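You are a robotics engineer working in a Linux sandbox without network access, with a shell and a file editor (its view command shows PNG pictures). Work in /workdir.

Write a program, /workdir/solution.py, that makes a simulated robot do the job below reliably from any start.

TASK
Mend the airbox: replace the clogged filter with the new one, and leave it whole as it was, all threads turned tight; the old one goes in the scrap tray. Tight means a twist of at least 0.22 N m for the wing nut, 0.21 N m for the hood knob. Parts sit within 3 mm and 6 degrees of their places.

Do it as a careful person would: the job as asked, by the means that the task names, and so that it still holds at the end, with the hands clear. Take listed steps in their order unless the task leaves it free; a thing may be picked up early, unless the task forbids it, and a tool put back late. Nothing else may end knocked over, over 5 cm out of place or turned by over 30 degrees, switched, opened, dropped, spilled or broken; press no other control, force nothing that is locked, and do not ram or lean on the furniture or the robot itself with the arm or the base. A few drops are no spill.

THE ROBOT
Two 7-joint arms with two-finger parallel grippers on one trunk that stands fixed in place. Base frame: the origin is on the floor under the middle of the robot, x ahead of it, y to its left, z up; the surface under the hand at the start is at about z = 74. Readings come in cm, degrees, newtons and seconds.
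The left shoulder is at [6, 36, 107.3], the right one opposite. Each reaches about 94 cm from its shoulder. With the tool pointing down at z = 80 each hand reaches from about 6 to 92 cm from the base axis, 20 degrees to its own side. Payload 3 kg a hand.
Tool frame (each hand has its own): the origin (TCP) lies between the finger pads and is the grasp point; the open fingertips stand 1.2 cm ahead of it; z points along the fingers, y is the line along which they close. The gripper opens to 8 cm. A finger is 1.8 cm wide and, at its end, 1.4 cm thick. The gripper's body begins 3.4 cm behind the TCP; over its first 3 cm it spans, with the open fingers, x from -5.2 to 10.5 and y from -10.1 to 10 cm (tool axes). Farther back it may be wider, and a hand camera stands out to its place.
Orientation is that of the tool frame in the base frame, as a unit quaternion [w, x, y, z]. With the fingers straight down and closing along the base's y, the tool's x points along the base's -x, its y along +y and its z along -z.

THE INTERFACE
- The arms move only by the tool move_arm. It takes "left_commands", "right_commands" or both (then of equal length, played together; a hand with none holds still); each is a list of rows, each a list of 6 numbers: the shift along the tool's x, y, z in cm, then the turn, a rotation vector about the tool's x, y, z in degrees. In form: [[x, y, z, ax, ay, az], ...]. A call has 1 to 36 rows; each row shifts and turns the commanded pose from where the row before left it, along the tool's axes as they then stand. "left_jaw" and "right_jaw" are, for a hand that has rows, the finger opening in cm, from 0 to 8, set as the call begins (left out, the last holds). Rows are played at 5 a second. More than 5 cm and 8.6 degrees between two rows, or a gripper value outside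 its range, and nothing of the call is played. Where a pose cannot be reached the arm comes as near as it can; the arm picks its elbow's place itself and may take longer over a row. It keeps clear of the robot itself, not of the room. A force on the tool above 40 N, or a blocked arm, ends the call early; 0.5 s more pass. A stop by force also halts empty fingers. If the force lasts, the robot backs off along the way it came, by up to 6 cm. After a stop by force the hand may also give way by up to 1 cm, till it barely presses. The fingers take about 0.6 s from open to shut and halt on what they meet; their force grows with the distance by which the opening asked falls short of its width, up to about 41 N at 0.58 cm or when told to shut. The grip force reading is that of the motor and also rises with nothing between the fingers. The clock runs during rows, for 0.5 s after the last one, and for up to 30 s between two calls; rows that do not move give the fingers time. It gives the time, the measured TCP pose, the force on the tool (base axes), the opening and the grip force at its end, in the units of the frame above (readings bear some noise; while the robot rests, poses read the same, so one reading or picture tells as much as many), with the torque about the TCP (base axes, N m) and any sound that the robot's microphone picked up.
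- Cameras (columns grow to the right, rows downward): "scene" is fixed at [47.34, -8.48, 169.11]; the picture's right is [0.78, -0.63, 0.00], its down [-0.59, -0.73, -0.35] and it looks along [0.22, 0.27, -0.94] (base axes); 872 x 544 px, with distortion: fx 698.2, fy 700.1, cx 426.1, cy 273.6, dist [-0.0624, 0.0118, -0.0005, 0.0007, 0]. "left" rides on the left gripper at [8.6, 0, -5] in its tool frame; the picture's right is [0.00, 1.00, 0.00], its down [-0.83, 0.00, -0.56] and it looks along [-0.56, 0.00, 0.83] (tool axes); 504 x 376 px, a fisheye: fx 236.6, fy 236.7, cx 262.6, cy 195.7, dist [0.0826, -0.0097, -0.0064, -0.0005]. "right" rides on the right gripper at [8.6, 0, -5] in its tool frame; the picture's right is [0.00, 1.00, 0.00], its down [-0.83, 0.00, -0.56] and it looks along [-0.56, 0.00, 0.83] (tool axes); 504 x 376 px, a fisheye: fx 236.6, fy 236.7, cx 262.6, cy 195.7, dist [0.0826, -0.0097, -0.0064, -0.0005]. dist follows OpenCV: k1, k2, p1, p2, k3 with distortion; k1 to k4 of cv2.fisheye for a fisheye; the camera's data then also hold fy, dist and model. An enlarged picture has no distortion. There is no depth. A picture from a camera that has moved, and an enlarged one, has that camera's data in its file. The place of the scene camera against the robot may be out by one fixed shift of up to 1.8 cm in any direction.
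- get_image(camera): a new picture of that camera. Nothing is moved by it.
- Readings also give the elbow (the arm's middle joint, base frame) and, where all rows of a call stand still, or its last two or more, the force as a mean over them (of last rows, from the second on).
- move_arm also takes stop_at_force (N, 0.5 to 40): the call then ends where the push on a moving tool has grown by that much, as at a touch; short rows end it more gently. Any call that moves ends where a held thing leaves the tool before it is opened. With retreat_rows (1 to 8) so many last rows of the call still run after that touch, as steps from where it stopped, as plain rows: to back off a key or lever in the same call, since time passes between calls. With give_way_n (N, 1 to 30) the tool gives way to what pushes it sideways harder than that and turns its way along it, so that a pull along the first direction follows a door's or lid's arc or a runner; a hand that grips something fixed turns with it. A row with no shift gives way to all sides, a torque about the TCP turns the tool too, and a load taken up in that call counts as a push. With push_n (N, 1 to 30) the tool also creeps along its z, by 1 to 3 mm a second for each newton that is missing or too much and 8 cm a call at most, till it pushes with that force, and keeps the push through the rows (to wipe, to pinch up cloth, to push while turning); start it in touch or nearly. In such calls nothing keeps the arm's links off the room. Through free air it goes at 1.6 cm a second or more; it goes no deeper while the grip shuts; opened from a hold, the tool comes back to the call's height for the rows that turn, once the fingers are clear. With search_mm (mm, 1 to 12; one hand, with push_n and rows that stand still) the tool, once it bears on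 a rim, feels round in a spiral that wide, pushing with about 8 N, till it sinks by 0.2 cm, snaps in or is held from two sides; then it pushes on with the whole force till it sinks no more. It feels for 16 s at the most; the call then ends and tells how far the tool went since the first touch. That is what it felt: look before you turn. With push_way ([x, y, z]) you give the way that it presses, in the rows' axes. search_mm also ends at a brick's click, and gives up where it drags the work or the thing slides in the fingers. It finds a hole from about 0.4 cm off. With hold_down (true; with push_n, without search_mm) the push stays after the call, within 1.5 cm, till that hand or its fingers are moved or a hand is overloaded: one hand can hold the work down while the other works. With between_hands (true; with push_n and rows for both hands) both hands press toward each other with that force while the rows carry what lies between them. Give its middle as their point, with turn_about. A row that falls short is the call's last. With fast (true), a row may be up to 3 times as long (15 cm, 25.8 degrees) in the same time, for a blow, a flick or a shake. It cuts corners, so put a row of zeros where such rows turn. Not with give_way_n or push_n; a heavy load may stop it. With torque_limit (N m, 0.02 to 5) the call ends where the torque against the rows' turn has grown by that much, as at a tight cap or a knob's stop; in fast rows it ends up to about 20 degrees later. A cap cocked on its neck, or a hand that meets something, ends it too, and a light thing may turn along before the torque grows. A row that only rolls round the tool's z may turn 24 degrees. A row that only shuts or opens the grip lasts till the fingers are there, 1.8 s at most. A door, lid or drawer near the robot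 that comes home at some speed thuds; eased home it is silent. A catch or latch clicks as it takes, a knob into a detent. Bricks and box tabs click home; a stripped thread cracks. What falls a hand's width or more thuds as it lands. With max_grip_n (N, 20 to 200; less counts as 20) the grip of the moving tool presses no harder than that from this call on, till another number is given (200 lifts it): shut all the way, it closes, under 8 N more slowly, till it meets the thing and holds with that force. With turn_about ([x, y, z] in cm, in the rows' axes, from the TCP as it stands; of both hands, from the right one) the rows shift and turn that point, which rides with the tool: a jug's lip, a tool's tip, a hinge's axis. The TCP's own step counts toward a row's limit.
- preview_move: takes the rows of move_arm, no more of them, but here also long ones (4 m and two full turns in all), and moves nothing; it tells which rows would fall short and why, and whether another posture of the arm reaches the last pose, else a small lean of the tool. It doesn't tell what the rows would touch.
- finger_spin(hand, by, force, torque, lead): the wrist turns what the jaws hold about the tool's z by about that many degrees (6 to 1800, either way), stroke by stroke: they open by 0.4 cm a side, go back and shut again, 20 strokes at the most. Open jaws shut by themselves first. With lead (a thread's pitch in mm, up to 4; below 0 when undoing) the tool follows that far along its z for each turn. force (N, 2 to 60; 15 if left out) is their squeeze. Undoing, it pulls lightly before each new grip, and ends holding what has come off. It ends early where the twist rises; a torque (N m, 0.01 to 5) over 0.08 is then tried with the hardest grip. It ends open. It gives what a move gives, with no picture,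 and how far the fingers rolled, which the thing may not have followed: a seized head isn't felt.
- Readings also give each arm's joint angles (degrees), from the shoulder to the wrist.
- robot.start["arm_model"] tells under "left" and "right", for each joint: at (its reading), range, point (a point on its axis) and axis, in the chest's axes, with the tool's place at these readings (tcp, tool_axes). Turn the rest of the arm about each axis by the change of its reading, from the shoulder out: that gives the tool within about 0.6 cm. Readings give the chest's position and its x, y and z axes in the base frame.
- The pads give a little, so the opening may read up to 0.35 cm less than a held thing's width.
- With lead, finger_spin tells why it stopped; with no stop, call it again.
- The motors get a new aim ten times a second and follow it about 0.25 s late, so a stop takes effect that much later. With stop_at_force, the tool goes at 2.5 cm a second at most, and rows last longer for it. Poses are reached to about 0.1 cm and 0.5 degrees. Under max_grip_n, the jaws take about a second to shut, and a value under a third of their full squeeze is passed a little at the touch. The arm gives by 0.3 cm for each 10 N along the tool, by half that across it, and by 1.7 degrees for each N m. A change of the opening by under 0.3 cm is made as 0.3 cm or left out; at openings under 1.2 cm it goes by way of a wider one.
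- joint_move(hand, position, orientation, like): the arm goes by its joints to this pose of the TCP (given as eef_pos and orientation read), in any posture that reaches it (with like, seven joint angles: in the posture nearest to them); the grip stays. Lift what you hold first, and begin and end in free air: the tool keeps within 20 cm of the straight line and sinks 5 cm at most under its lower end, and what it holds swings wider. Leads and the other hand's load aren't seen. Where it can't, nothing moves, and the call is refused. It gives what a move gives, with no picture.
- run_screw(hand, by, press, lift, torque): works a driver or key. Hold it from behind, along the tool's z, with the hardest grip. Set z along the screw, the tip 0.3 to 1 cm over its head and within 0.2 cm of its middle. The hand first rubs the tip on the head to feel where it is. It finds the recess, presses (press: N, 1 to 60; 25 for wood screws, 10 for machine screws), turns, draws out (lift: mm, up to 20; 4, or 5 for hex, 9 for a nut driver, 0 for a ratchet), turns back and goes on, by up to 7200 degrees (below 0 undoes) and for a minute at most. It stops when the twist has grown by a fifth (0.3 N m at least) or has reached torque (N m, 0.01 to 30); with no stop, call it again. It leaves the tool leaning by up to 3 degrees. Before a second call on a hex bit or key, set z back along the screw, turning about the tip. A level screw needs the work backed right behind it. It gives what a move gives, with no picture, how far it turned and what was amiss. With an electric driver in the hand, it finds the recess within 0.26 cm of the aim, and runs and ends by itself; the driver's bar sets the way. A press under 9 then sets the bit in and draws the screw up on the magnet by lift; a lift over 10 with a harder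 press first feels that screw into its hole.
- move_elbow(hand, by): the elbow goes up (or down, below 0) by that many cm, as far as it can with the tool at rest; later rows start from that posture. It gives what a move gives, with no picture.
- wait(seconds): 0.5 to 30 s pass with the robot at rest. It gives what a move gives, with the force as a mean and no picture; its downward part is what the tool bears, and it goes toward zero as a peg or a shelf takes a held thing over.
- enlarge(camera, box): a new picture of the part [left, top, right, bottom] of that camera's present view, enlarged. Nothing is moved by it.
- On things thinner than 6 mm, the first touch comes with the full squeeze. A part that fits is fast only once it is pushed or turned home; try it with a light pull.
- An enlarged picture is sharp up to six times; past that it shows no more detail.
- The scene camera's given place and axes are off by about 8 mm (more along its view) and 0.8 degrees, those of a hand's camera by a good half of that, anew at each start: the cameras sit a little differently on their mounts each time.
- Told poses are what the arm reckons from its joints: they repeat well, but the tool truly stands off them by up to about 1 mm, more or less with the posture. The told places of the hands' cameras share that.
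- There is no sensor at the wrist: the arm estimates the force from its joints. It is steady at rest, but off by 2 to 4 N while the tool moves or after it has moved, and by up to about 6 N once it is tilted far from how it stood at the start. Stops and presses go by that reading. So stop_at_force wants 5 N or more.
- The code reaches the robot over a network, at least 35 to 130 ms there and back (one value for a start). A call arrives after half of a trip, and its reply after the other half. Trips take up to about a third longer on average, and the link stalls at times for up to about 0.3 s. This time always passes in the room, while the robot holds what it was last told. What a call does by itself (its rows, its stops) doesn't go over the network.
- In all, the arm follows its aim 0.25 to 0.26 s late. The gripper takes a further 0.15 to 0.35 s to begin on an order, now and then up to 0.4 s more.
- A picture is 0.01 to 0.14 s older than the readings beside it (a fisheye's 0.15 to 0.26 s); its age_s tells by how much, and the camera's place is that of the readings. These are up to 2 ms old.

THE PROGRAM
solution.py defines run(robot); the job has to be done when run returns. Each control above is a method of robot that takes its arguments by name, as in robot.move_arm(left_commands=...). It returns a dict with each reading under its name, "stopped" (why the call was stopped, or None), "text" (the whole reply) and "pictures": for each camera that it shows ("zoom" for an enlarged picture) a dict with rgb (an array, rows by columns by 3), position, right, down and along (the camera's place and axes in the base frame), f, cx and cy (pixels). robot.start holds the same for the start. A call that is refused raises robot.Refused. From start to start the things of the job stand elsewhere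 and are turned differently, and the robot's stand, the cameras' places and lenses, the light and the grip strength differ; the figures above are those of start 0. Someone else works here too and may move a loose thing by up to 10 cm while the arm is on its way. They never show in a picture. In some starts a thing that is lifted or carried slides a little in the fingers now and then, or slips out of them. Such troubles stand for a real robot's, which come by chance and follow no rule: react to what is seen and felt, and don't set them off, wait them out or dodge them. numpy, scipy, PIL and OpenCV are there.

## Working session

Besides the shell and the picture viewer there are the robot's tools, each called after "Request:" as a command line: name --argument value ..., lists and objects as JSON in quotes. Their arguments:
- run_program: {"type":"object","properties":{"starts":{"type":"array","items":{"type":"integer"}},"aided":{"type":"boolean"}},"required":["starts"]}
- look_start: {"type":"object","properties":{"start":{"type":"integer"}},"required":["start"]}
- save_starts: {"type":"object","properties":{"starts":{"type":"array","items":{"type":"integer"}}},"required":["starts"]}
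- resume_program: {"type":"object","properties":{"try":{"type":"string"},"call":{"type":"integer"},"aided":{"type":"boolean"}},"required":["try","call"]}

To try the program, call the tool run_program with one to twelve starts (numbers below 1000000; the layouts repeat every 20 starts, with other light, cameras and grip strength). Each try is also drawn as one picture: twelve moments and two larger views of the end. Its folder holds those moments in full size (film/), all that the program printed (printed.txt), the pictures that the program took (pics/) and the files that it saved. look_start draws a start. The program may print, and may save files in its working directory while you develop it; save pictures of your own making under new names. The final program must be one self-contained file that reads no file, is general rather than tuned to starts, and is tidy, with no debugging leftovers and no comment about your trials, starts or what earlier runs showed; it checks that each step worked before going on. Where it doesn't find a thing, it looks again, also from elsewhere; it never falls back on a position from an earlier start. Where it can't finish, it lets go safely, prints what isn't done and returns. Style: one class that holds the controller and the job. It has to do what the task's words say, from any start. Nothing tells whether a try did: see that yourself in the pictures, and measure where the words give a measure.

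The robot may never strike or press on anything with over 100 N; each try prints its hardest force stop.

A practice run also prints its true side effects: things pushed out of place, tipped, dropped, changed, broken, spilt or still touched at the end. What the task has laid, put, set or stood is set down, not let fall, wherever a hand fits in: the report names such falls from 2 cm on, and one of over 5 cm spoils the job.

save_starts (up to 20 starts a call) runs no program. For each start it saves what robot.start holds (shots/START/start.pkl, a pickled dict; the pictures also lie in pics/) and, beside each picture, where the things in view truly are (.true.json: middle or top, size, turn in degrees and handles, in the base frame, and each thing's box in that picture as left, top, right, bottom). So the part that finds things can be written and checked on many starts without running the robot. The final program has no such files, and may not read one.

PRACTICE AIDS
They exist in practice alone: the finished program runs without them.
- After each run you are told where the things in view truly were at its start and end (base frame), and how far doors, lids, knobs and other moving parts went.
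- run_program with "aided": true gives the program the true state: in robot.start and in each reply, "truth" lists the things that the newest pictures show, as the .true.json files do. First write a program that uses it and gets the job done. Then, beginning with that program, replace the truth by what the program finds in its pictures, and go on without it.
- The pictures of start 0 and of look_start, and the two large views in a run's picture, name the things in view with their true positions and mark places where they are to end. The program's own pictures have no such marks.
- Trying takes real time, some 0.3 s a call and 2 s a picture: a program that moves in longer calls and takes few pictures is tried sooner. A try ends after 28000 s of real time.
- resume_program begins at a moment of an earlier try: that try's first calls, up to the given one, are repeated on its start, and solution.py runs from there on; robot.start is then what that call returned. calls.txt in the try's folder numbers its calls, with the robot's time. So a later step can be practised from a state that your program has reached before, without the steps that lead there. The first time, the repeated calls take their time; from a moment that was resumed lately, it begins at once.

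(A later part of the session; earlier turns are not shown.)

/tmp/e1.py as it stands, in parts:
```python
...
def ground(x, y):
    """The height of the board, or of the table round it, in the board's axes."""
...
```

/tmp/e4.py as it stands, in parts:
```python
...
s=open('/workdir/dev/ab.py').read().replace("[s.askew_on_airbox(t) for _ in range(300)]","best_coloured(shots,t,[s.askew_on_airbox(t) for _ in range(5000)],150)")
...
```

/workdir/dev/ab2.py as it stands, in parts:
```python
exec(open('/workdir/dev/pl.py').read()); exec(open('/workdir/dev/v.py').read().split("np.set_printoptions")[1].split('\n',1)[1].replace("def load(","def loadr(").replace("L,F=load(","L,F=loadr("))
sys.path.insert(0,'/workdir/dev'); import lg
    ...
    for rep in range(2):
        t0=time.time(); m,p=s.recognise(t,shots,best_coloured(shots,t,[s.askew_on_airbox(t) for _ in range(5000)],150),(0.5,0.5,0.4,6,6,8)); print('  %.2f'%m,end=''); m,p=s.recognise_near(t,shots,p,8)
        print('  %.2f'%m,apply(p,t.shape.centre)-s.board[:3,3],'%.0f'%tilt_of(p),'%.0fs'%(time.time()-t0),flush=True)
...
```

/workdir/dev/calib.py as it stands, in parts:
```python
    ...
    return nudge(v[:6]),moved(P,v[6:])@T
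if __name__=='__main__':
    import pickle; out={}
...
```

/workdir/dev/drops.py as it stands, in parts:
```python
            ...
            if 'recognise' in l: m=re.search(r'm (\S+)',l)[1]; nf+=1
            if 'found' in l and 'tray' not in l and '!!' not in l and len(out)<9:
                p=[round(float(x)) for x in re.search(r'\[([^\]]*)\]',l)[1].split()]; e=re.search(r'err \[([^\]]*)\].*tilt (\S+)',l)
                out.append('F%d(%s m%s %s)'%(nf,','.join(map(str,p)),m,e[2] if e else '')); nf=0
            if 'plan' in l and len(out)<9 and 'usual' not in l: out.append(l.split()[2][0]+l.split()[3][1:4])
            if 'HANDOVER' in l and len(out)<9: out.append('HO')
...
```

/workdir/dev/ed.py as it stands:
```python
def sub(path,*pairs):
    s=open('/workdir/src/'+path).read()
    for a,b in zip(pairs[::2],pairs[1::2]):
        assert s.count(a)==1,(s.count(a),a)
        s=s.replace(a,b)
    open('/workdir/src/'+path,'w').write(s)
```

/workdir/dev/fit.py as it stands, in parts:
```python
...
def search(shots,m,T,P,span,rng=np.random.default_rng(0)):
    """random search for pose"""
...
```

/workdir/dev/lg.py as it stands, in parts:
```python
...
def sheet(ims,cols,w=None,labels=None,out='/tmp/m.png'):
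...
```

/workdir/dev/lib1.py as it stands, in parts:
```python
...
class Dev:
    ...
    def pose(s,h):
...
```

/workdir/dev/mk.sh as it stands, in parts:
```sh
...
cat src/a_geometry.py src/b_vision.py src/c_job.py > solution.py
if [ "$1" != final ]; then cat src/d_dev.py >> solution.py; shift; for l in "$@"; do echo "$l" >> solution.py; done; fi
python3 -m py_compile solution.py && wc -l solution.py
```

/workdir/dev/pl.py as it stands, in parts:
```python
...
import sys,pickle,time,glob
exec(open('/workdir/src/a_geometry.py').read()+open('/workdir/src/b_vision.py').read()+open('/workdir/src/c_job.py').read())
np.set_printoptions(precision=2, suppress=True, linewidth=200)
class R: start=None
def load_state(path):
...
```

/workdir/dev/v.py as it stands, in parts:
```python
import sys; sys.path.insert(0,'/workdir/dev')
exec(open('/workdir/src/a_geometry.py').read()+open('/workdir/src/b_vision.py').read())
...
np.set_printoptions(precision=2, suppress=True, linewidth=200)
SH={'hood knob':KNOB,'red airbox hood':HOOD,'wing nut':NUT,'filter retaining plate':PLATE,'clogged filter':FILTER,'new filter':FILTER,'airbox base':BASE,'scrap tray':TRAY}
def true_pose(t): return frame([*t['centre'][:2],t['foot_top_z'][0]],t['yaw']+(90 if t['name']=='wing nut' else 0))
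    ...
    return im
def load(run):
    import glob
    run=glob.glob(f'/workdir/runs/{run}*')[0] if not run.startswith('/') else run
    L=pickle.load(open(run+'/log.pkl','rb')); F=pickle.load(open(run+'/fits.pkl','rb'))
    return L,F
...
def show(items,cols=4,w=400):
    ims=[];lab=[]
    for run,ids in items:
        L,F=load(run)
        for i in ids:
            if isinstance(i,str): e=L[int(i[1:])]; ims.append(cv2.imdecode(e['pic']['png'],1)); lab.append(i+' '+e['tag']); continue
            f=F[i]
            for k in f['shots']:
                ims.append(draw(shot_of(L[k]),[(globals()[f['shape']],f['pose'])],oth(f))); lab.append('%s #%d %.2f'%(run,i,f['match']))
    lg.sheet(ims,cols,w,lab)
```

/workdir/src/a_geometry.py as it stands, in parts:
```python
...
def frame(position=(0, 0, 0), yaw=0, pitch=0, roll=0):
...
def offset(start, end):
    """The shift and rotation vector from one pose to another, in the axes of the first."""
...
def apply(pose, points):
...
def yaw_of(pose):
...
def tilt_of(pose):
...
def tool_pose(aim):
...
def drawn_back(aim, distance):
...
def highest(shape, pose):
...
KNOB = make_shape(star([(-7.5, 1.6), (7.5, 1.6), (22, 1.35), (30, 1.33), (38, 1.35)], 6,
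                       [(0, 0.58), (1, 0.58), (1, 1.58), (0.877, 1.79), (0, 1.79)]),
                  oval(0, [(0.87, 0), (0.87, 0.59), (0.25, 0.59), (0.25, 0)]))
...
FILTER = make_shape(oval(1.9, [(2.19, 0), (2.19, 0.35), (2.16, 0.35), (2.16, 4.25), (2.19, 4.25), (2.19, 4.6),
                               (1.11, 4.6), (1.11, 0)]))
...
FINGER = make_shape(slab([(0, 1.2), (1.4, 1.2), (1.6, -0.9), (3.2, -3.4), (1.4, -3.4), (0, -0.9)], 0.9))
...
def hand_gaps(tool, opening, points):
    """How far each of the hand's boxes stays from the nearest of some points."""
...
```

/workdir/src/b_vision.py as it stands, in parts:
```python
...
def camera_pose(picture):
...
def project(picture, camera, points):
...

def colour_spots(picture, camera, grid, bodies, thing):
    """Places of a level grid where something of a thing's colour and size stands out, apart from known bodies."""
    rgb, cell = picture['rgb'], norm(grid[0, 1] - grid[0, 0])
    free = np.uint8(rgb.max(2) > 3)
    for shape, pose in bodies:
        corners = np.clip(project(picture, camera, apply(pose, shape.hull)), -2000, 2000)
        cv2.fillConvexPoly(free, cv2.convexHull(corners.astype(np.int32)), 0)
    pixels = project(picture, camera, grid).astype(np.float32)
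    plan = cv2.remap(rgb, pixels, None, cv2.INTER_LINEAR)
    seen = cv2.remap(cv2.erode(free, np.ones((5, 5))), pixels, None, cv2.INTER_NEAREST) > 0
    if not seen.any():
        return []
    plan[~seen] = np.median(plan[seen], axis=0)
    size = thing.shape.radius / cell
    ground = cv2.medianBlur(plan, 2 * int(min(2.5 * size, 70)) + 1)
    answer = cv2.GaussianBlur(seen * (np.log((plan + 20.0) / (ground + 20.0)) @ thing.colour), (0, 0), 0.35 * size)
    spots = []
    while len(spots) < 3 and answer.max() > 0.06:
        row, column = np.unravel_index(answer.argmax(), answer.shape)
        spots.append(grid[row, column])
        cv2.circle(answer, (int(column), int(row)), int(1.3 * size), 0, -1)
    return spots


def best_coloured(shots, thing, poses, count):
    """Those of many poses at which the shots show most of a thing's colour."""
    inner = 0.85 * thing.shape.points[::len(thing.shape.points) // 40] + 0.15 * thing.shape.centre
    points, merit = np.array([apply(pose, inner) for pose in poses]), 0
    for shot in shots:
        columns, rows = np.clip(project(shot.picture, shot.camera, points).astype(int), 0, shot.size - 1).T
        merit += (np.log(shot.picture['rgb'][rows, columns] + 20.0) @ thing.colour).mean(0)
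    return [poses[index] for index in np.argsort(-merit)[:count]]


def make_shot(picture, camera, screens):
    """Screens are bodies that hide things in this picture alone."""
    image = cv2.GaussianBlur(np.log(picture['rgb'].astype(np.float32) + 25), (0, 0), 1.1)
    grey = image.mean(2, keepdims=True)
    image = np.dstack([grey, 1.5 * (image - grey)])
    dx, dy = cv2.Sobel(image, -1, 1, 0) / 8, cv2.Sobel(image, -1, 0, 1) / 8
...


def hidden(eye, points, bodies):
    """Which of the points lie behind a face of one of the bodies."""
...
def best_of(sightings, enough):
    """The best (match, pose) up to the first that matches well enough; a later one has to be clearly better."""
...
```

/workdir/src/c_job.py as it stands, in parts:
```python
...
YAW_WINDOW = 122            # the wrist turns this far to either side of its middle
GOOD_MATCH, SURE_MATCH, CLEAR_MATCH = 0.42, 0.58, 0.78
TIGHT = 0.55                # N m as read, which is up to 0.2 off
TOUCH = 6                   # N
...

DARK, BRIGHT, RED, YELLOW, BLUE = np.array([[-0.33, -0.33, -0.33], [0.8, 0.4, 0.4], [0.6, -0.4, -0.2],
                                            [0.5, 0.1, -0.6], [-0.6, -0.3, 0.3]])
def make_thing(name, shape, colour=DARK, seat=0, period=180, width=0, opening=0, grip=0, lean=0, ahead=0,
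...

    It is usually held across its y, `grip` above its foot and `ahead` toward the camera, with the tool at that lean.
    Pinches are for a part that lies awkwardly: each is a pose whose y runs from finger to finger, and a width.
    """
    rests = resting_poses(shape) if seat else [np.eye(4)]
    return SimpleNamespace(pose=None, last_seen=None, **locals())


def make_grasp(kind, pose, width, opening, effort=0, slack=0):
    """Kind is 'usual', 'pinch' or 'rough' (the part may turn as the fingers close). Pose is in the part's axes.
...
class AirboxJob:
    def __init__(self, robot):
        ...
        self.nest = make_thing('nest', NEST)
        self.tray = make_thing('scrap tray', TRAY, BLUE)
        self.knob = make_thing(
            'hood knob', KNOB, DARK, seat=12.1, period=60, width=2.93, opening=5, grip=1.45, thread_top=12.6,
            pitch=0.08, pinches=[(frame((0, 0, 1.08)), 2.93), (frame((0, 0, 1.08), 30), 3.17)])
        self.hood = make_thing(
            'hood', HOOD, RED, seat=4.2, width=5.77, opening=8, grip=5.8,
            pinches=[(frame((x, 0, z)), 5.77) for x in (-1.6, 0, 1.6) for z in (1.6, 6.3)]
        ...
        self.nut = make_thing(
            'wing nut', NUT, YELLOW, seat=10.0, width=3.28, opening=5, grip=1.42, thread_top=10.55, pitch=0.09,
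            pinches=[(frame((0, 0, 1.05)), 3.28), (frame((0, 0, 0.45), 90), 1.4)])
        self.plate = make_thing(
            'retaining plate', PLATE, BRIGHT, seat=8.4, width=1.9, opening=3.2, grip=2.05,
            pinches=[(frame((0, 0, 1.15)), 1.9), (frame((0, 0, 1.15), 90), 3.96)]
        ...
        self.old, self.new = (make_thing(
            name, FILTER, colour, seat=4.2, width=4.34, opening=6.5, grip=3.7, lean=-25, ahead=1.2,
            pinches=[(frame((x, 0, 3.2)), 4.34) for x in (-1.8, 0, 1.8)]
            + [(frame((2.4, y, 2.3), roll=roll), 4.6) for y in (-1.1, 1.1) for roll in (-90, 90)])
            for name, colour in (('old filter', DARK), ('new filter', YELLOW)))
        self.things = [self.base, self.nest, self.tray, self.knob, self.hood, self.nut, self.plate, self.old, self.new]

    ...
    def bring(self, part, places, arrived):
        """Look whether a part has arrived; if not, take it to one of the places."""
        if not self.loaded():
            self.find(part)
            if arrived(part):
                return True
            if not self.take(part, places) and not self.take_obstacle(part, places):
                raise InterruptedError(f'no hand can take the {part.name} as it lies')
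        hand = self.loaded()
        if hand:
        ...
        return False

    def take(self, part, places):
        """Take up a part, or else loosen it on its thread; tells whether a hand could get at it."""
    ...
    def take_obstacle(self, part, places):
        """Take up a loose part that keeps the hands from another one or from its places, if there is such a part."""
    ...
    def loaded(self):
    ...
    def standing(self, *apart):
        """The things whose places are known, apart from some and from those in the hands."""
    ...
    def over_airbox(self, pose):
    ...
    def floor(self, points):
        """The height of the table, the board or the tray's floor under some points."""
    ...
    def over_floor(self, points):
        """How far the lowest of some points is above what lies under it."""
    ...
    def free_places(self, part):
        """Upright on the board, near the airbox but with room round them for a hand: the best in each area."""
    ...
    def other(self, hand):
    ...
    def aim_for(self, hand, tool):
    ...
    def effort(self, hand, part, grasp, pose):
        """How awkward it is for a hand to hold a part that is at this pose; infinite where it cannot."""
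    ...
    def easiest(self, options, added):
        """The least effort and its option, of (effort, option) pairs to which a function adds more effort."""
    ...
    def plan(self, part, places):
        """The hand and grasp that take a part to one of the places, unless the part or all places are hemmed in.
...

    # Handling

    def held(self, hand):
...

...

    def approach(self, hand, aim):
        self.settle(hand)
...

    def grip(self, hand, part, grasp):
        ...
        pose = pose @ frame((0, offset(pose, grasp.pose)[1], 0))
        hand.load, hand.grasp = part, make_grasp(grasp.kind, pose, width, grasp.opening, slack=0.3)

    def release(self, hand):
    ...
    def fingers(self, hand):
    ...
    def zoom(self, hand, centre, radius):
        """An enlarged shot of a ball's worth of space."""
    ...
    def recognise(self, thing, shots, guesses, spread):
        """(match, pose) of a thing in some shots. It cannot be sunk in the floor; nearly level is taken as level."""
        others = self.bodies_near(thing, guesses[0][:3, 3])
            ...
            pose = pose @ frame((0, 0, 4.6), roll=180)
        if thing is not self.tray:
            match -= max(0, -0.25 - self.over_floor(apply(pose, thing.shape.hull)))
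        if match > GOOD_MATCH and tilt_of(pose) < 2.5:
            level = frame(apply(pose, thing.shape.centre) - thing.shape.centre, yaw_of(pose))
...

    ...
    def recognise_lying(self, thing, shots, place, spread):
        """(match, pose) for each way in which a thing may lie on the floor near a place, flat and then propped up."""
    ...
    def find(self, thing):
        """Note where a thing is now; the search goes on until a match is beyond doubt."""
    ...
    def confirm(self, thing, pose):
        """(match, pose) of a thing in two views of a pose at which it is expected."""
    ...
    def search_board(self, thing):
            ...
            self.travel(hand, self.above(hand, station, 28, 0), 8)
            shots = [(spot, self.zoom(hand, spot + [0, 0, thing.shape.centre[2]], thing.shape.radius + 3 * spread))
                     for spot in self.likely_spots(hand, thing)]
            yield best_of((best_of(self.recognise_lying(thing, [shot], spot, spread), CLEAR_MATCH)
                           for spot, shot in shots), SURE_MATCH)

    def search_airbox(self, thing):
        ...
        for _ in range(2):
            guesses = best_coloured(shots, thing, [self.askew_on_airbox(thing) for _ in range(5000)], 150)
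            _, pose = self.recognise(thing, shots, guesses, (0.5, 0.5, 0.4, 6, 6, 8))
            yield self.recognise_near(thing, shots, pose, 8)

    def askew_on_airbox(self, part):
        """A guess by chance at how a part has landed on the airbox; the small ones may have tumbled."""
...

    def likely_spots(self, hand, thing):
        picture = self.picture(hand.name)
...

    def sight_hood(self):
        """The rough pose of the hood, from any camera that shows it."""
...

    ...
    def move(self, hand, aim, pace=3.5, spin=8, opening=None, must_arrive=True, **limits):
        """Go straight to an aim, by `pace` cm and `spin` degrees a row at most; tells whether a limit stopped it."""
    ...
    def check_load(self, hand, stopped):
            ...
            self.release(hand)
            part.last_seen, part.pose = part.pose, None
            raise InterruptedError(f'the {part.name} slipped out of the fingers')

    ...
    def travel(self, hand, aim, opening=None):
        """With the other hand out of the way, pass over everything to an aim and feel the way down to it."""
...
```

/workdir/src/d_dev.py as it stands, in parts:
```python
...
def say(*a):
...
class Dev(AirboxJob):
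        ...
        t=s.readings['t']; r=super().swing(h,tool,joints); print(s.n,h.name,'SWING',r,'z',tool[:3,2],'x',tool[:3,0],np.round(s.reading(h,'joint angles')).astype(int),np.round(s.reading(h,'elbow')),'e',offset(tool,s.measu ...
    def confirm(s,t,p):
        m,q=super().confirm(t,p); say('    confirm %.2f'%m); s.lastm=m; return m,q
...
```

View /tmp/m.png

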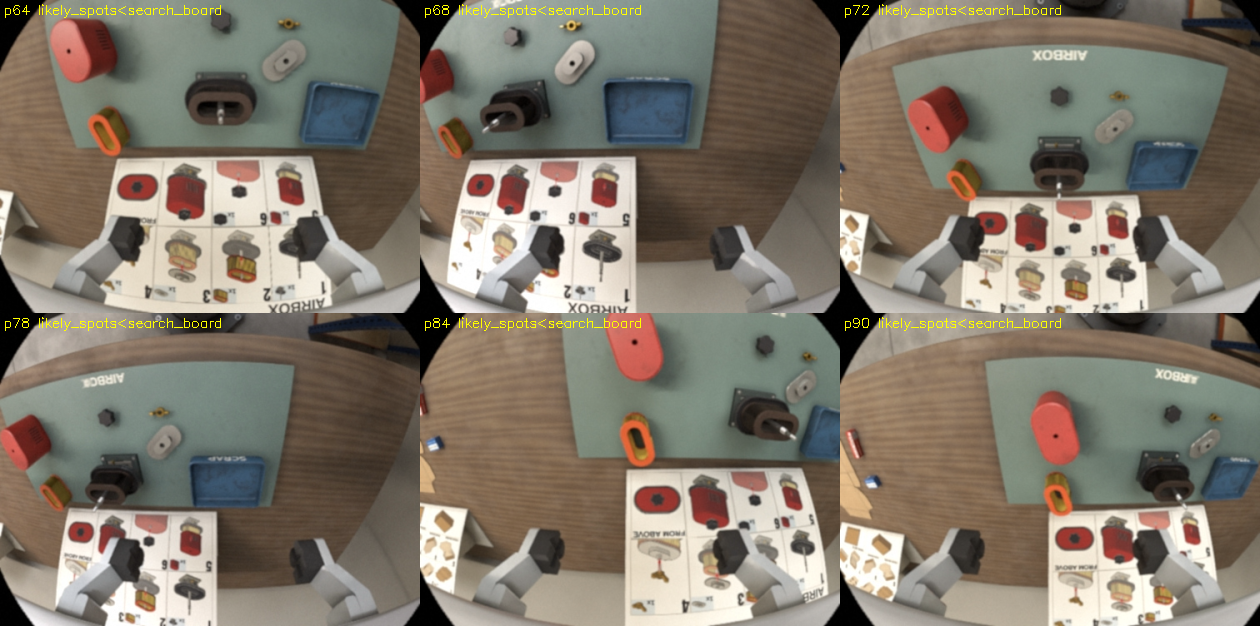

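```bash
cd /workdir; cat > dev/cs.py <<'E'
exec(open('/workdir/dev/pl.py').read()); exec(open('/workdir/dev/v.py').read().split("np.set_printoptions")[1].split('\n',1)[1].replace("def load(","def loadr(").replace("L,F=load(","L,F=loadr("))
sys.path.insert(0,'/workdir/dev'); import lg
L,F=loadr('035_start41'); s=load_state('/workdir/runs/035_start41/state_0374.pkl')
src=open('/workdir/src/b_vision.py').read(); i=src.index('def colour_spots'); j=src.index('def best_coloured')
exec(src[i:j].replace("    spots = []\n","    spots = []; DBG.append((plan.copy(),ground.copy(),answer.copy()))\n")); DBG=[]
ims=[]
for k in (64,72):
    e=L[k]; pic=dict(e['pic']); pic['rgb']=cv2.imdecode(pic['png'],1); t=s.plate
    x, y = np.meshgrid(np.arange(-26, 14, 0.25), np.arange(-40, 40, 0.25))
    grid = apply(s.board, np.dstack([x, y, 0 * x])); grid[...,2]=s.floor(grid)+0.64
    bodies=[(o.shape,o.pose) for o in s.standing(t,s.tray)]
    print([p-s.board[:3,3] for p in colour_spots(pic,e['camera'],grid,bodies,t)])
    a,b,c=DBG[-1]; ims+=[a,b,np.uint8(np.clip(128+250*c,0,255))]
lg.sheet(ims,6,200)
print(s.hood.pose[:3,3],yaw_of(s.hood.pose))
E
python3 dev/cs.py
```

```text
[array([-12.71, -10.3 ,   0.64]), array([-17.39, -29.06,   0.64]), array([-14.19, -15.3 ,   0.64])]
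[array([13.69, 17.05, -0.76]), array([-18.  ,   1.18,   0.64]), array([-17.11,  29.19,   0.64])]
[ 40.77 -30.73  75.46] 16.403571324315703
```

View /tmp/m.png

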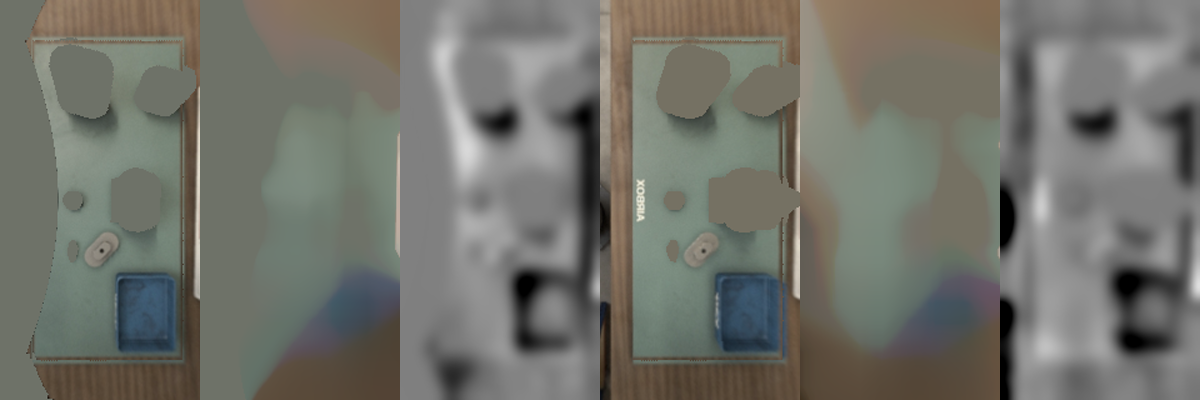

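```bash
cd /workdir; cat > dev/cs2.py <<'E'
exec(open('/workdir/dev/pl.py').read()); exec(open('/workdir/dev/v.py').read().split("np.set_printoptions")[1].split('\n',1)[1].replace("def load(","def loadr(").replace("L,F=load(","L,F=loadr("))
import os,collections
if not os.path.exists('/tmp/wide.pkl'):
    W=[]
    for d in sorted(glob.glob('/workdir/runs/03[0-5]_start*')):
        if not os.path.exists(d+'/log.pkl'): continue
        es=[e for e in pickle.load(open(d+'/log.pkl','rb')) if 'likely' in e['tag']]
        es=es[1:2]+es[3:][::max(1,len(es)//8)][:8]
        for e in es: W.append(dict(e,run=d[-11:]))
    pickle.dump(W,open('/tmp/wide.pkl','wb'))
W=pickle.load(open('/tmp/wide.pkl','rb'))
s=load_state('/workdir/runs/035_start41/state_0374.pkl')
TN={'hood':'red airbox hood','retaining plate':'filter retaining plate','old filter':'clogged filter'}
def cases():
    for e in W:
        pic=dict(e['pic']); pic['rgb']=cv2.imdecode(pic['png'],1); s.board=e['board']
        for t in s.things: t.pose=e['things'].get(t.name)
        fing=[(FINGER,e['tool']@frame(yaw=t)@frame((0,e['w']/2,0))) for t in (0,180)]
        for t in s.things:
            tr=e['truth'].get(TN.get(t.name,t.name))
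            if tr is None or tr['centre'][2]>s.board[2,3]+5 or not (t.seat or t is s.tray): continue
            c=np.array(tr['centre']); px=project(pic,e['camera'],c)
            if not(25<px[0]<480 and 15<px[1]<350) or norm(c[:2]-e['camera'][:2,3])>25: continue
            keep=t.pose; t.pose=None
            bodies=[(o.shape,o.pose) for o in s.standing(t,s.tray)]+fing
            if not hidden(e['camera'][:3,3],c[None]+[0,0,.5],bodies)[0]: yield e,pic,t,c,bodies
            t.pose=keep
if __name__=='__main__':
    D=collections.defaultdict(list)
    for e,pic,t,c,bodies in cases():
        L=np.log(cv2.GaussianBlur(pic['rgb'],(0,0),1)+20.0)
        r=t.shape.radius; ang=np.linspace(0,6.28,40)
        def samp(P):
            u=np.clip(project(pic,e['camera'],P).astype(int),0,[503,375]); return L[u[:,1],u[:,0]]
        inn=samp(c+0.4*r*np.c_[np.cos(ang),np.sin(ang),0*ang]).mean(0); out=np.median(samp(np.r_[c[:2],s.board[2,3]]+(r+2)*np.c_[np.cos(ang),np.sin(ang),0*ang]),0)
        d=inn-out; D[t.name].append([d.mean(),d[0]-d[1],d[2]-d[1]])
    for k,v in D.items(): print(k,len(v),'bright/r-g/b-g pct 10,50,90',np.percentile(v,[10,50,90],axis=0).T.round(2).tolist())
E
python3 dev/cs2.py
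```

```text
new filter 34 bright/r-g/b-g pct 10,50,90 [[-0.44, -0.26, -0.14], [0.37, 0.41, 0.63], [-0.54, -0.48, -0.42]]
hood knob 52 bright/r-g/b-g pct 10,50,90 [[-0.64, -0.57, -0.44], [0.11, 0.13, 0.15], [0.03, 0.04, 0.05]]
wing nut 21 bright/r-g/b-g pct 10,50,90 [[-0.34, -0.28, -0.18], [0.18, 0.2, 0.21], [-0.32, -0.3, -0.27]]
scrap tray 41 bright/r-g/b-g pct 10,50,90 [[-0.52, -0.2, -0.15], [-0.19, -0.16, 0.03], [0.11, 0.24, 0.25]]
hood 22 bright/r-g/b-g pct 10,50,90 [[-0.5, -0.28, -0.05], [0.6, 0.7, 0.83], [-0.05, -0.02, -0.01]]
old filter 20 bright/r-g/b-g pct 10,50,90 [[-0.51, -0.37, -0.26], [0.26, 0.33, 0.36], [-0.27, -0.25, -0.22]]
retaining plate 19 bright/r-g/b-g pct 10,50,90 [[-0.0, 0.08, 0.24], [0.11, 0.13, 0.14], [-0.01, 0.0, 0.01]]
```

```bash
cd /workdir; cat > /tmp/e5.py <<'E'
exec(open('/workdir/dev/ed.py').read())
s=open('/workdir/src/b_vision.py').read()
i=s.index('def colour_spots'); j=s.index('def make_shot')
s=s[:i]+'''def tints_at(picture, camera, grid):
    """Brightness, redness and blueness at a grid of points, on scales at which shade matters little."""
    pixels = project(picture, camera, grid).astype(np.float32)
    rgb = cv2.remap(picture['rgb'], pixels, None, cv2.INTER_LINEAR, borderMode=cv2.BORDER_REPLICATE)
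    red, green, blue = np.log(rgb + 20.0).transpose(2, 0, 1)
    return np.dstack([(red + green + blue) / 3, 4 * (red - green), 4 * (blue - green)])


def tinted_spots(picture, camera, grid, levels, bodies, thing):
    """Places of a grid that look more like a thing than like their level of the floor; level 0 is the board."""
    free = np.uint8(picture['rgb'].max(2) > 3)
    for shape, pose in bodies:
        corners = np.clip(project(picture, camera, apply(pose, shape.hull)), -2000, 2000)
        cv2.fillConvexPoly(free, cv2.convexHull(corners.astype(np.int32)), 0)
    pixels = project(picture, camera, grid).astype(np.float32)
    seen = cv2.remap(cv2.erode(free, np.ones((5, 5))), pixels, None, cv2.INTER_NEAREST) > 0
    if not np.any(seen & (levels == 0)):
        return []
    tints, odd = cv2.GaussianBlur(tints_at(picture, camera, grid), (0, 0), 0.7), np.zeros(seen.shape)
    for level in np.unique(levels[seen]):
        area = seen & (levels == level)
        odd[area] = norm(tints[area] - np.median(tints[area], axis=0), axis=1)
    unlike = norm(tints - np.median(tints[seen & (levels == 0)], axis=0) - thing.tint, axis=2)
    like, size = np.maximum(odd - unlike, 0) / (odd + unlike + 0.2), thing.shape.radius / norm(grid[0, 1] - grid[0, 0])
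    answer, spots = cv2.GaussianBlur(like, (0, 0), 0.4 * size) - cv2.GaussianBlur(like, (0, 0), 1.2 * size), []
    while len(spots) < 4 and answer.max() > 0.02:
        row, column = np.unravel_index(answer.argmax(), answer.shape)
        spots.append(grid[row, column])
        cv2.circle(answer, (int(column), int(row)), int(1.3 * size), 0, -1)
    return spots


def best_tinted(shots, thing, poses, count, board_grid):
    """Those of many poses at which the shots show the tints most like a thing's."""
    inner = 0.85 * thing.shape.points[::len(thing.shape.points) // 40] + 0.15 * thing.shape.centre
    points, unlike = np.array([apply(pose, inner) for pose in poses]), 0
    for shot in shots:
        board = np.median(tints_at(shot.picture, shot.camera, board_grid), axis=(0, 1))
        unlike += norm(tints_at(shot.picture, shot.camera, points) - board - thing.tint, axis=2).mean(1)
    return [poses[index] for index in np.argsort(unlike)[:count]]


'''+s[j:]
open('/workdir/src/b_vision.py','w').write(s)
s=open('/workdir/src/c_job.py').read()
i=s.index('    def likely_spots'); j=s.index('    def sight_hood')
s=s[:i]+'''    def board_grid(self, xs, ys):
        x, y = np.meshgrid(np.arange(*xs, 0.25), np.arange(*ys, 0.25))
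        return apply(self.board, np.dstack([x, y, 0 * x]))

    def likely_spots(self, hand, thing):
        picture, grid = self.picture(hand.name), self.board_grid((-26, 13), (-42, 42))
        levels = self.floor(grid) - self.board[2, 3]
        grid[..., 2] += levels + min(thing.shape.centre[2], 3)
        bodies = [(other.shape, other.pose) for other in self.standing(thing, self.tray)] + self.fingers(hand)
        return tinted_spots(picture, camera_pose(picture) @ hand.camera_error, grid, levels, bodies, thing)

'''+s[j:]
i=s.index('DARK, BRIGHT'); j=s.index('    It is usually held')
s=s[:i].rstrip('\n')+'''


def make_thing(name, shape, tint=None, seat=0, period=180, width=0, opening=0, grip=0, lean=0, ahead=0,
               thread_top=None, pitch=0, pinches=()):
    """Its tint is given against the board's. Seat and thread_top are heights of its foot on the airbox. It looks the
    same after a turn by period.

'''+s[j:]
open('/workdir/src/c_job.py','w').write(s)
sub('c_job.py',"TRAY, BLUE)","TRAY, (-0.2, -0.65, 0.95))",
"""'hood knob', KNOB, DARK, seat=12.1, period=60, width=2.93, opening=5, grip=1.45, thread_top=12.6,
            pitch=0.08, pinches""","""'hood knob', KNOB, (-0.57, 0.5, 0.15), seat=12.1, period=60, width=2.93, opening=5, grip=1.45,
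            thread_top=12.6, pitch=0.08, pinches""",
"HOOD, RED,","HOOD, (-0.3, 2.8, -0.1),",
"""NUT, YELLOW, seat=10.0, width=3.28, opening=5, grip=1.42, thread_top=10.55, pitch=0.09,
            pinches""","""NUT, (-0.28, 0.8, -1.2), seat=10.0, width=3.28, opening=5, grip=1.42, thread_top=10.55,
            pitch=0.09, pinches""",
"PLATE, BRIGHT,","PLATE, (0.1, 0.5, 0),","name, FILTER, colour,","name, FILTER, tint,",
"for name, colour in (('old filter', DARK), ('new filter', YELLOW)))","for name, tint in (('old filter', (-0.37, 1.3, -1)), ('new filter', (-0.26, 1.65, -1.9))))",
"""            guesses = best_coloured(shots, thing, [self.askew_on_airbox(thing) for _ in range(5000)], 150)
""","""            guesses = best_tinted(shots, thing, [self.askew_on_airbox(thing) for _ in range(5000)], 150,
                                  self.board_grid((-9, 9), (-12, 12)))
""",
"""            shots = [(spot, self.zoom(hand, spot + [0, 0, thing.shape.centre[2]], thing.shape.radius + 3 * spread))
                     for spot in self.likely_spots(hand, thing)]
            yield best_of((best_of(self.recognise_lying(thing, [shot], spot, spread), CLEAR_MATCH)
                           for spot, shot in shots), SURE_MATCH)
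""","""            shots = [(spot, self.zoom(hand, spot, thing.shape.radius + 3 * spread))
                     for spot in self.likely_spots(hand, thing)]
            for spot, shot in shots:
                yield best_of(self.recognise_lying(thing, [shot], spot, spread), CLEAR_MATCH)
""")
s=open('/workdir/dev/cs2.py').read(); s=s[:s.index("if __name__")]+'''
D=collections.defaultdict(list)
for e,pic,t,c,bodies in cases():
    grid=s.board_grid((-26,13),(-42,42)); levels=s.floor(grid)-s.board[2,3]; grid[...,2]+=levels+min(t.shape.centre[2],3)
    sp=tinted_spots(pic,e['camera'],grid,levels,bodies,t)
    d=[norm(p[:2]-c[:2]) for p in sp]; lim=2.5*(0.5+0.1*t.shape.radius)
    r=next((k for k,v in enumerate(d) if v<lim),9); D[t.name].append((r,len(sp),d[r]/lim if r<9 else 0))
    if r==9: print('miss',e['run'],t.name,c-s.board[:3,3],np.round(d,1))
for k,v in D.items(): print(k,collections.Counter(a for a,b,c in v),'n %.1f'%np.mean([b for a,b,c in v]),np.percentile([c for a,b,c in v],[50,90]))
'''
open('/workdir/dev/cs2.py','w').write(s)
for f in ('ab.py','ab2.py'):
    s=open('/workdir/dev/'+f).read().replace("best_coloured(shots,t,[s.askew_on_airbox(t) for _ in range(5000)],150)","best_tinted(shots,t,[s.askew_on_airbox(t) for _ in range(5000)],150,s.board_grid((-9,9),(-12,12)))"); open('/workdir/dev/'+f,'w').write(s)
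E
python3 /tmp/e5.py; (python3 dev/ab.py > /tmp/ab.txt 2>&1 &); python3 dev/cs2.py; sleep 150; cat /tmp/ab.txt
```

```text
miss 033_start43 scrap tray [ 2.5  21.31  1.38] [5.  6.3]
miss 033_start43 old filter [ 2.4  21.31  2.68] [ 5.6 51.9 53.1 51.9]
miss 033_start44 new filter [  7.28 -13.04   2.22] [9.9 3.2]
miss 033_start44 retaining plate [-11.72  19.86   0.72] [46.9 14.7 51.9 58.7]
miss 033_start52 scrap tray [ 2.52 21.45  1.29] [5.1 6.2]
miss 033_start52 scrap tray [ 2.52 21.45  1.29] [5.1 6.3]
miss 035_start43 scrap tray [ 2.5  21.3   1.36] [5.4 5.9]
miss 035_start43 old filter [ 2.5  21.4   2.66] [14.1 51.6 15.1 52.2]
miss 035_start45 scrap tray [ 2.52 21.54  1.42] [4.3 7. ]
miss 035_start45 old filter [ 2.42 21.74  2.72] [52.   5.9 52.3  9.6]
miss 035_start45 scrap tray [ 2.52 21.54  1.42] [4.4 7. ]
miss 035_start45 old filter [ 2.42 21.74  2.72] [52.  52.5 52.7  2.9]
miss 035_start45 scrap tray [ 2.52 21.54  1.42] [4.6 6.8]
miss 035_start45 old filter [ 2.42 21.74  2.72] [52.  52.3  5.9  9.6]
miss 035_start45 scrap tray [ 2.52 21.54  1.42] [4.4 6.9]
miss 035_start45 old filter [ 2.42 21.74  2.72] [52.  52.5  2.9 52.2]
miss 035_start52 scrap tray [ 2.51 21.45  1.3 ] [4.9 6.4]
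miss 035_start52 old filter [ 2.41 21.45  2.6 ] [16.3  6.2 51.8 51.8]
new filter Counter({0: 33, 9: 1}) n 2.2 [0.23 0.68]
hood knob Counter({0: 52}) n 4.0 [0.16 0.26]
wing nut Counter({0: 21}) n 2.5 [0.14 0.16]
scrap tray Counter({0: 32, 9: 9}) n 1.2 [0.21 0.26]
hood Counter({0: 22}) n 1.3 [0.39 0.78]
old filter Counter({0: 9, 9: 7, 1: 3, 2: 1}) n 4.0 [0.21 0.43]
retaining plate Counter({0: 18, 9: 1}) n 4.0 [0.33 0.61]
033_start42 [-2.51 -0.08 12.93] 0
  0.22  0.23 [-1.36 -0.59 12.86] 10 7s
  0.88  0.88 [-2.37 -0.14 13.02] 0 7s
  0.17  0.11 [-1.29 -0.62 13.53] 21 7s
  0.18  0.87 [-2.37 -0.14 13.02] 0 7s
033_start52 [-0.68  2.45 10.09] 35
  0.83  0.83 [-0.74  2.8  10.6 ] 35 16s
  0.51  0.82 [-0.74  2.8  10.6 ] 35 16s
  0.85  0.83 [-0.74  2.8  10.6 ] 35 16s
  0.63  0.83 [-0.74  2.8  10.6 ] 35 18s
033_start51 [-1.42 -0.21 13.14] 15
  0.83  0.81 [-1.4  -0.29 13.24] 15 7s
  0.82  0.82 [-1.4  -0.29 13.24] 15 8s
  0.83  0.82 [-1.4  -0.29 13.23] 15 7s
  0.58  0.83 [-1.4  -0.29 13.24] 15 7s
```

```bash
cd /workdir; tail -qn1 runs/035_start*/dev.txt; grep -v "fit#" runs/035_start48/dev.txt | sed -n '/DROP wing nut/,+24p' | head -26 | cut -c1-170; grep -v "fit#" runs/035_start49/dev.txt | tail -8 | cut -c1-150;  grep -v "fit#" runs/035_start52/dev.txt | grep -A22 "DROP hood knob" | cut -c1-150 | grep -v "confirm\|base " | head -50
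```

```text
[1018 2359s 2655r] END
[902 1767s 1756r] END
[719 1608s 1772r] END
[879 1655s 1670r] END
[609 1318s 1441r] END
[1031 1996s 1965r] END
[340 640s 665r]   DROP wing nut lift 0.27 [-0.05 -0.03 11.85]
   release wing nut [ 70.04 -10.09  88.79 189.     0.     0.  ] [-0.07 -0.03 11.88] F [1.3, -0.1, -0.9]
[342 641s 666r]   !! the wing nut slipped out of the fingers
[342 641s 666r] STEP 5 take off the wing nut
   base right [ 0.03 -0.02  0.  ] err [ 0.14 -0.11  0.06] yaw -1 tilt 0/0
    confirm 0.79
   found wing nut [-0.02 -0.02 10.48] err [ 0.09 -0.11  0.09] yaw -1 tilt 0/0
   plan right usual w3.28 [ 70.09 -10.11  87.36   7.24  -0.    -0.  ] bend 49 wing nut 0.5s
   grip right wing nut [ 70.09 -10.11  87.36   7.24   0.     0.  ] e [ 0.02 -0.01 -0.  ] w [3.3] h 10.48
      stop: stopped in row 4 (right hand): the held thing left the tool; the commanded pose is now the
   release wing nut [ 70.08 -10.09  87.43  61.75  -0.02  -0.41] [-0.07 -0.01 10.53] F [0.9, -0.9, 0.9]
[360 669s 689r]   !! the wing nut slipped out of the fingers
[360 669s 689r] STEP 5 take off the wing nut
   base right [ 0.02 -0.04 -0.  ] err [ 0.14 -0.13  0.06] yaw 1 tilt 0/0
    confirm 0.84
   found wing nut [-0.02 -0.05 10.46] err [ 0.09 -0.14  0.07] yaw 0 tilt 0/0
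   plan right usual w3.28 [ 70.09 -10.14  87.34 -15.93  -0.    -0.  ] bend 49 wing nut 0.5s
   grip right wing nut [ 70.09 -10.14  87.34 -15.93   0.     0.  ] e [-0.    0.04  0.  ] w [3.3] h 10.46
      twist 205 Tz -0.21 F [1.0, -0.3, -0.4] w 3.3
   grip right wing nut [ 70.09 -10.14  87.39   8.96   0.     0.  ] e [-0.01  0.03 -0.01] w [3.3] h 10.51
      twist 180 Tz -0.21 F [2.0, 0.4, -0.6] w 3.3
   grip right wing nut [ 70.09 -10.14  87.43   8.96   0.     0.  ] e [-0.    0.11 -0.06] w [3.3] h 10.55
      twist 180 Tz -0.14 F [0.4, -1.9, 0.8] w 3.3
   grip right wing nut [ 70.09 -10.14  87.43   8.96   0.     0.  ] e [-0.02  0.08 -0.03] w [3.29] h 10.55
      twist 180 Tz -0.16 F [2.1, -0.1, -0.3] w 3.29
   found retaining plate [ 7.95 34.48  0.23] err [ 0.01 -0.08  0.09] yaw 0 tilt 180/180
   plan NONE none retaining plate 1.2s
   plan NONE none retaining plate 0.9s
   plan NONE none retaining plate 0.7s
   plan NONE none retaining plate 2.0s
   plan NONE none retaining plate 2.0s
[607 1289s 1426r]   !! no hand can take the retaining plate as it lies
[609 1318s 1441r] END
[863 1643s 1638r]   DROP hood knob travel 0.60 [-4.64  0.12 14.15]
   release hood knob [65.35  5.18 91.13 -6.87 -0.2   0.03] [-4.63  0.16 14.16] F [-1.4, -0.1, -0.4]
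[865 1645s 1639r]   !! the hood knob slipped out of the fingers
[865 1645s 1639r] STEP 13 fit the hood knob
   found hood knob [-5.68  0.27  1.74] err [0.01 0.02 0.04] yaw -8 tilt 180/180
   plan NONE none hood knob 1.7s
   plan NONE none hood knob 1.2s
[880 1663s 1676r]   !! no hand can take the hood knob as it lies
[880 1663s 1676r] STEP 13 fit the hood knob
   found hood knob [-5.67  0.27  1.82] err [0.02 0.02 0.12] yaw -8 tilt 180/180
   plan right rough w3.00 [ 64.32   5.32  77.09   0.   -20.    -0.  ] bend 18 hood knob 2.5s
   grip right hood knob [ 64.32   5.32  77.09   0.   -20.    -0.  ] e [-0.06  0.02  0.04] w [2.92] h 1.82
   HANDOVER right
   hold hood knob change [ 0.09  0.01 -0.08 -1.08 -0.2  -1.7 ] err [-0.1   0.06  0.12] yaw -7 tilt 179/179
      stop: stopped in row 16 (right hand): the force on the tool changed by as much as was asked; the
   lower hood knob short 0.06 xy [0.03 0.07]
   release hood knob [ 58.61   5.26  77.16  -1.36 -19.93  -0.23] [-11.46   0.23   1.85] F [0.5, -0.3, 0.6]
[905 1726s 1721r] STEP 13 fit the hood knob
   found hood knob [-11.37   0.17   1.76] err [0.01 0.02 0.05] yaw -8 tilt 180/180
   plan right pinch w3.17 [ 58.61   5.22  77.12 -26.47 -10.     0.  ] bend 31 hood knob 0.7s
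```

```bash
cd /workdir; cat > /tmp/e6.py <<'E'
exec(open('/workdir/dev/ed.py').read())
sub('c_job.py',
"0.42, 0.58, 0.78","0.42, 0.64, 0.78",
"pose=None, last_seen=None, **locals())","pose=None, last_seen=None, fallen=False, **locals())",
'''        """Look whether a part has arrived; if not, take it to one of the places."""
        if not self.loaded():
            self.find(part)
            if arrived(part):
                return True
            if not self.take(part, places) and not self.take_obstacle(part, places):
                raise InterruptedError(f'no hand can take the {part.name} as it lies')
''','''        """Look whether a part has arrived; if it has not, or has only fallen there, take it to one of the places."""
        if not self.loaded():
            self.find(part)
            if arrived(part) and not (part.fallen and self.plan(part, places(part))):
                return True
            if not (self.take(part, places) or self.take_obstacle(part, places) or self.push_out(part)):
                raise InterruptedError(f'no hand can take the {part.name} as it lies')
''',
"            part.last_seen, part.pose = part.pose, None\n","            part.last_seen, part.pose, part.fallen = part.pose, None, not part.thread_top\n",
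"        hand.load, hand.grasp = part, make_grasp(grasp.kind, pose, width, grasp.opening, slack=0.3)\n",
"        hand.load, hand.grasp, part.fallen = part, make_grasp(grasp.kind, pose, width, grasp.opening, slack=0.3), False\n",
'''        if thing is not self.tray:
            match -= max(0, -0.25 - self.over_floor(apply(pose, thing.shape.hull)))
''','''        if norm(offset(self.base.pose, pose)[:2]) < 0.6:
            match -= max(0, self.board[2, 3] + thing.seat - 0.25 - pose[2, 3])
        elif thing is not self.tray:
            match -= max(0, -0.25 - self.over_floor(apply(pose, thing.shape.hull)))
''',
"It cannot be sunk in the floor; nearly level is taken as level.","It cannot be sunk into anything; nearly level counts as level.",
'''    # Handling
''','''    def pushes(self, part):
        """(effort, (hand, aim, stroke)) for pushing a part with shut fingers, without crowding it any further."""
        centre, radius = apply(part.pose, part.shape.centre), part.shape.radius
        others = np.vstack([apply(thing.pose, thing.shape.points) for thing in self.standing(part)])
        height = max(self.floor(centre) + 1.7, highest(part.shape, part.pose) - 2.4)
        for way in range(0, 360, 30):
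            track = frame([*centre[:2], height], way)
            path = apply(track, np.outer(range(8), [1, 0, 0]))
            room = norm(others[:, :2] - path[:, None, :2], axis=2).min(1)
            x, y, _ = apply(inv(self.board), path[-1])
            if (room.min() < min(room[0], radius) - 0.3 or self.floor(path).max() > self.floor(centre)
                    or abs(x + 5) > 13 or abs(y) > 40):
                continue
            for hand, beside, yaw, lean in itertools.product(self.hands, (0, -0.5, 0.5), range(-180, 180, 30),
                                                             (0, -20, 25)):
                aim = np.r_[apply(track, np.array([-radius - 1.7, beside * radius, 0])), yaw, lean, 0]
                yield (max(0, 10 - room[-1]) + 0.3 * (x + 18) + 3 * abs(beside) - self.floor(path[-1]) + height,
                       (hand, self.aim_for(hand, tool_pose(aim)), 9 * track[:3, 0]))

    # Handling
''',
'''    def approach(self, hand, aim):''','''    def push_out(self, part):
        """Push a part that no hand can take to where there is more room; tells whether there was a way."""
        def added(push):
            hand, aim, stroke = push
            grasp = make_grasp('rough', inv(part.pose) @ tool_pose(aim), 0, 0)
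            if hand_gaps(grasp.pose, 0, part.shape.points).min() < 0.2:
                return np.inf
            return max(self.effort(hand, part, grasp, frame(share * stroke) @ part.pose) for share in (0, 0.3, 0.6, 1))

        push = None if self.over_airbox(part.pose) else self.easiest(self.pushes(part), added)[1]
        if push:
            hand, aim, stroke = push
            self.travel(hand, drawn_back(aim, 5), 0)
            self.approach(hand, aim)
            part.pose = None
            self.move(hand, np.r_[aim[:3] + stroke, aim[3:]], pace=0.4, stop_at_force=TOUCH + 2)
        return bool(push)

    def approach(self, hand, aim):''')
s=open('/workdir/dev/drops.py').read().replace("if 'found' in l and 'tray' not in l and '!!' not in l","if ' found ' in l and 'tray' not in l and '!!' not in l and '[' in l").replace("if 'recognise' in l: m=re.search(r'm (\\S+)',l)[1]; nf+=1","if 'recognise' in l: nf+=1\n            if l.startswith('    confirm'): m=l.split()[1]\n            if 'PUSH' in l: out.append('PUSH')").replace("if 'plan' in l and len(out)<9 and 'usual' not in l:","if 'plan' in l and len(out)<9 and 'usual' not in l and 'NONE' not in l:")
open('/workdir/dev/drops.py','w').write(s)
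sub('d_dev.py',"    def confirm(s,t,p):","    def push_out(s,p):\n        t=time.time(); r=super().push_out(p); say('   PUSH',r,'%.0fs'%(time.time()-t)); return r\n    def confirm(s,t,p):")
E
python3 /tmp/e6.py; cat > dev/pu.py <<'E'
exec(open('/workdir/dev/pl.py').read())
class Stop(Exception): pass
def tr(hand,aim,o): print('   push',hand.name,(aim[:3]-s.board[:3,3]).round(1),aim[3:].round()); 
def ap(hand,aim): print('   start',(aim[:3]-s.board[:3,3]).round(1))
def mv(hand,aim,**k): print('   end',(aim[:3]-s.board[:3,3]).round(1))
for run,name in (('035_start45','nut'),('035_start49','plate'),('033_start44','old')):
    s=load_state(sorted(glob.glob(f'/workdir/runs/{run}/state_*.pkl'))[-1]); t=getattr(s,name)
    s.travel,s.approach,s.move=tr,ap,mv
    print(run,(apply(t.pose,t.shape.centre)-s.board[:3,3]),tilt_of(t.pose),yaw_of(t.pose),s.board[:3,3]); t0=time.time(); print(len(list(s.pushes(t))),s.push_out(t),time.time()-t0)
rng=np.random.default_rng(0)
for k in range(10):
    s=load_state(sorted(glob.glob('/workdir/runs/%s/state_*.pkl'%rng.choice(['035_start45','035_start49'])))[-1]); t=s.knob if k%2 else s.nut
    s.travel,s.approach,s.move=tr,ap,mv
    a=rng.uniform(0,360); d=np.array([np.cos(np.radians(a)),np.sin(np.radians(a))]); d=d/np.max(np.abs(d)/[3.5+1.6,4.2+1.6])
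    t.pose=s.board@frame([*d,0],rng.uniform(0,360)); o=s.plan(t,s.free_places(t)); print(t.name,d,o and o[1].kind)
    if not o: print(s.push_out(t))
E
python3 dev/pu.py
```

```text
035_start45 [-4.26  0.37  0.8 ] 84.3303106365159 -67.40513186856987 [ 59.98 -10.04  75.38]
   push left [-6.9 -3.2  6.4] [ -0. -20.   0.]
   start [-5.2 -3.2  1.7]
   end [-5.2  5.8  1.7]
1296 True 6.262326240539551
035_start49 [ 7.95 34.48 -0.38] 179.80413971496674 8.379901541811096 [49.96 -4.96 75.46]
432 False 0.7618198394775391
033_start44 [ 2.41 21.6   2.69] 0.0002716664275235837 179.72844986480246 [70.02  5.14 75.48]
0 False 0.02877187728881836
wing nut [-0.72  5.8 ] None
False
hood knob [5.1  0.53] None
False
wing nut [-5.1  -4.04] rough
hood knob [-5.1  -1.43] None
False
wing nut [5.1  0.09] None
False
hood knob [5.1  1.09] None
False
wing nut [ 5.  -5.8] None
False
hood knob [-1.87  5.8 ] None
False
wing nut [5.1  5.05] None
False
hood knob [-4.37 -5.8 ] usual
```

```bash
cd /workdir; cat > /tmp/e7.py <<'E'
exec(open('/workdir/dev/ed.py').read())
sub('c_job.py',
'''            for hand, beside, yaw, lean in itertools.product(self.hands, (0, -0.5, 0.5), range(-180, 180, 30),
                                                             (0, -20, 25)):
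''','''            for hand, beside, yaw, lean in itertools.product(self.hands, (0, -0.55, 0.55, -1, 1), range(0, 360, 30),
                                                             (0, -10, -20, 20, 40)):
''',
'''            if hand_gaps(grasp.pose, 0, part.shape.points).min() < 0.2:
                return np.inf
''','''            gaps = [hand_gaps(inv(part.pose) @ frame(share * stroke) @ tool_pose(aim), 0, part.shape.points)
                    for share in (0, 0.3, 0.6)]
            if gaps[0].min() < 0.2 or np.min(gaps, axis=0)[:2].min() > -0.25:
                return np.inf
''')
E
python3 /tmp/e7.py; sed -i 's/if not o: print(s.push_out(t))/t0=time.time()\n    if not o: print(len(list(s.pushes(t))),s.push_out(t),s.board[:2,3].round(),round(time.time()-t0))/' dev/pu.py; python3 dev/pu.py
```

```text
035_start45 [-4.26  0.37  0.8 ] 84.3303106365159 -67.40513186856987 [ 59.98 -10.04  75.38]
   push left [-7.  -3.2  6.4] [ -0. -20.   0.]
   start [-5.3 -3.2  1.7]
   end [-5.3  5.8  1.7]
3600 True 12.01802682876587
035_start49 [ 7.95 34.48 -0.38] 179.80413971496674 8.379901541811096 [49.96 -4.96 75.46]
1200 False 1.8710379600524902
033_start44 [ 2.41 21.6   2.69] 0.0002716664275235837 179.72844986480246 [70.02  5.14 75.48]
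0 False 0.028671741485595703
wing nut [-0.72  5.8 ] None
3600 False [50. -5.] 13
hood knob [5.1  0.53] None
1200 False [50. -5.] 6
wing nut [-5.1  -4.04] rough
hood knob [-5.1  -1.43] None
3600 False [50. -5.] 18
wing nut [5.1  0.09] None
1200 False [ 60. -10.] 5
hood knob [5.1  1.09] None
1200 False [50. -5.] 5
wing nut [ 5.  -5.8] None
1800 False [50. -5.] 7
hood knob [-1.87  5.8 ] None
   push right [ 1.6 10.7  5.5] [90. 40.  0.]
   start [1.6 7.5 1.7]
   end [-7.4  7.5  1.7]
4200 True [ 60. -10.] 15
wing nut [5.1  5.05] None
2400 False [ 60. -10.] 10
hood knob [-4.37 -5.8 ] usual
```

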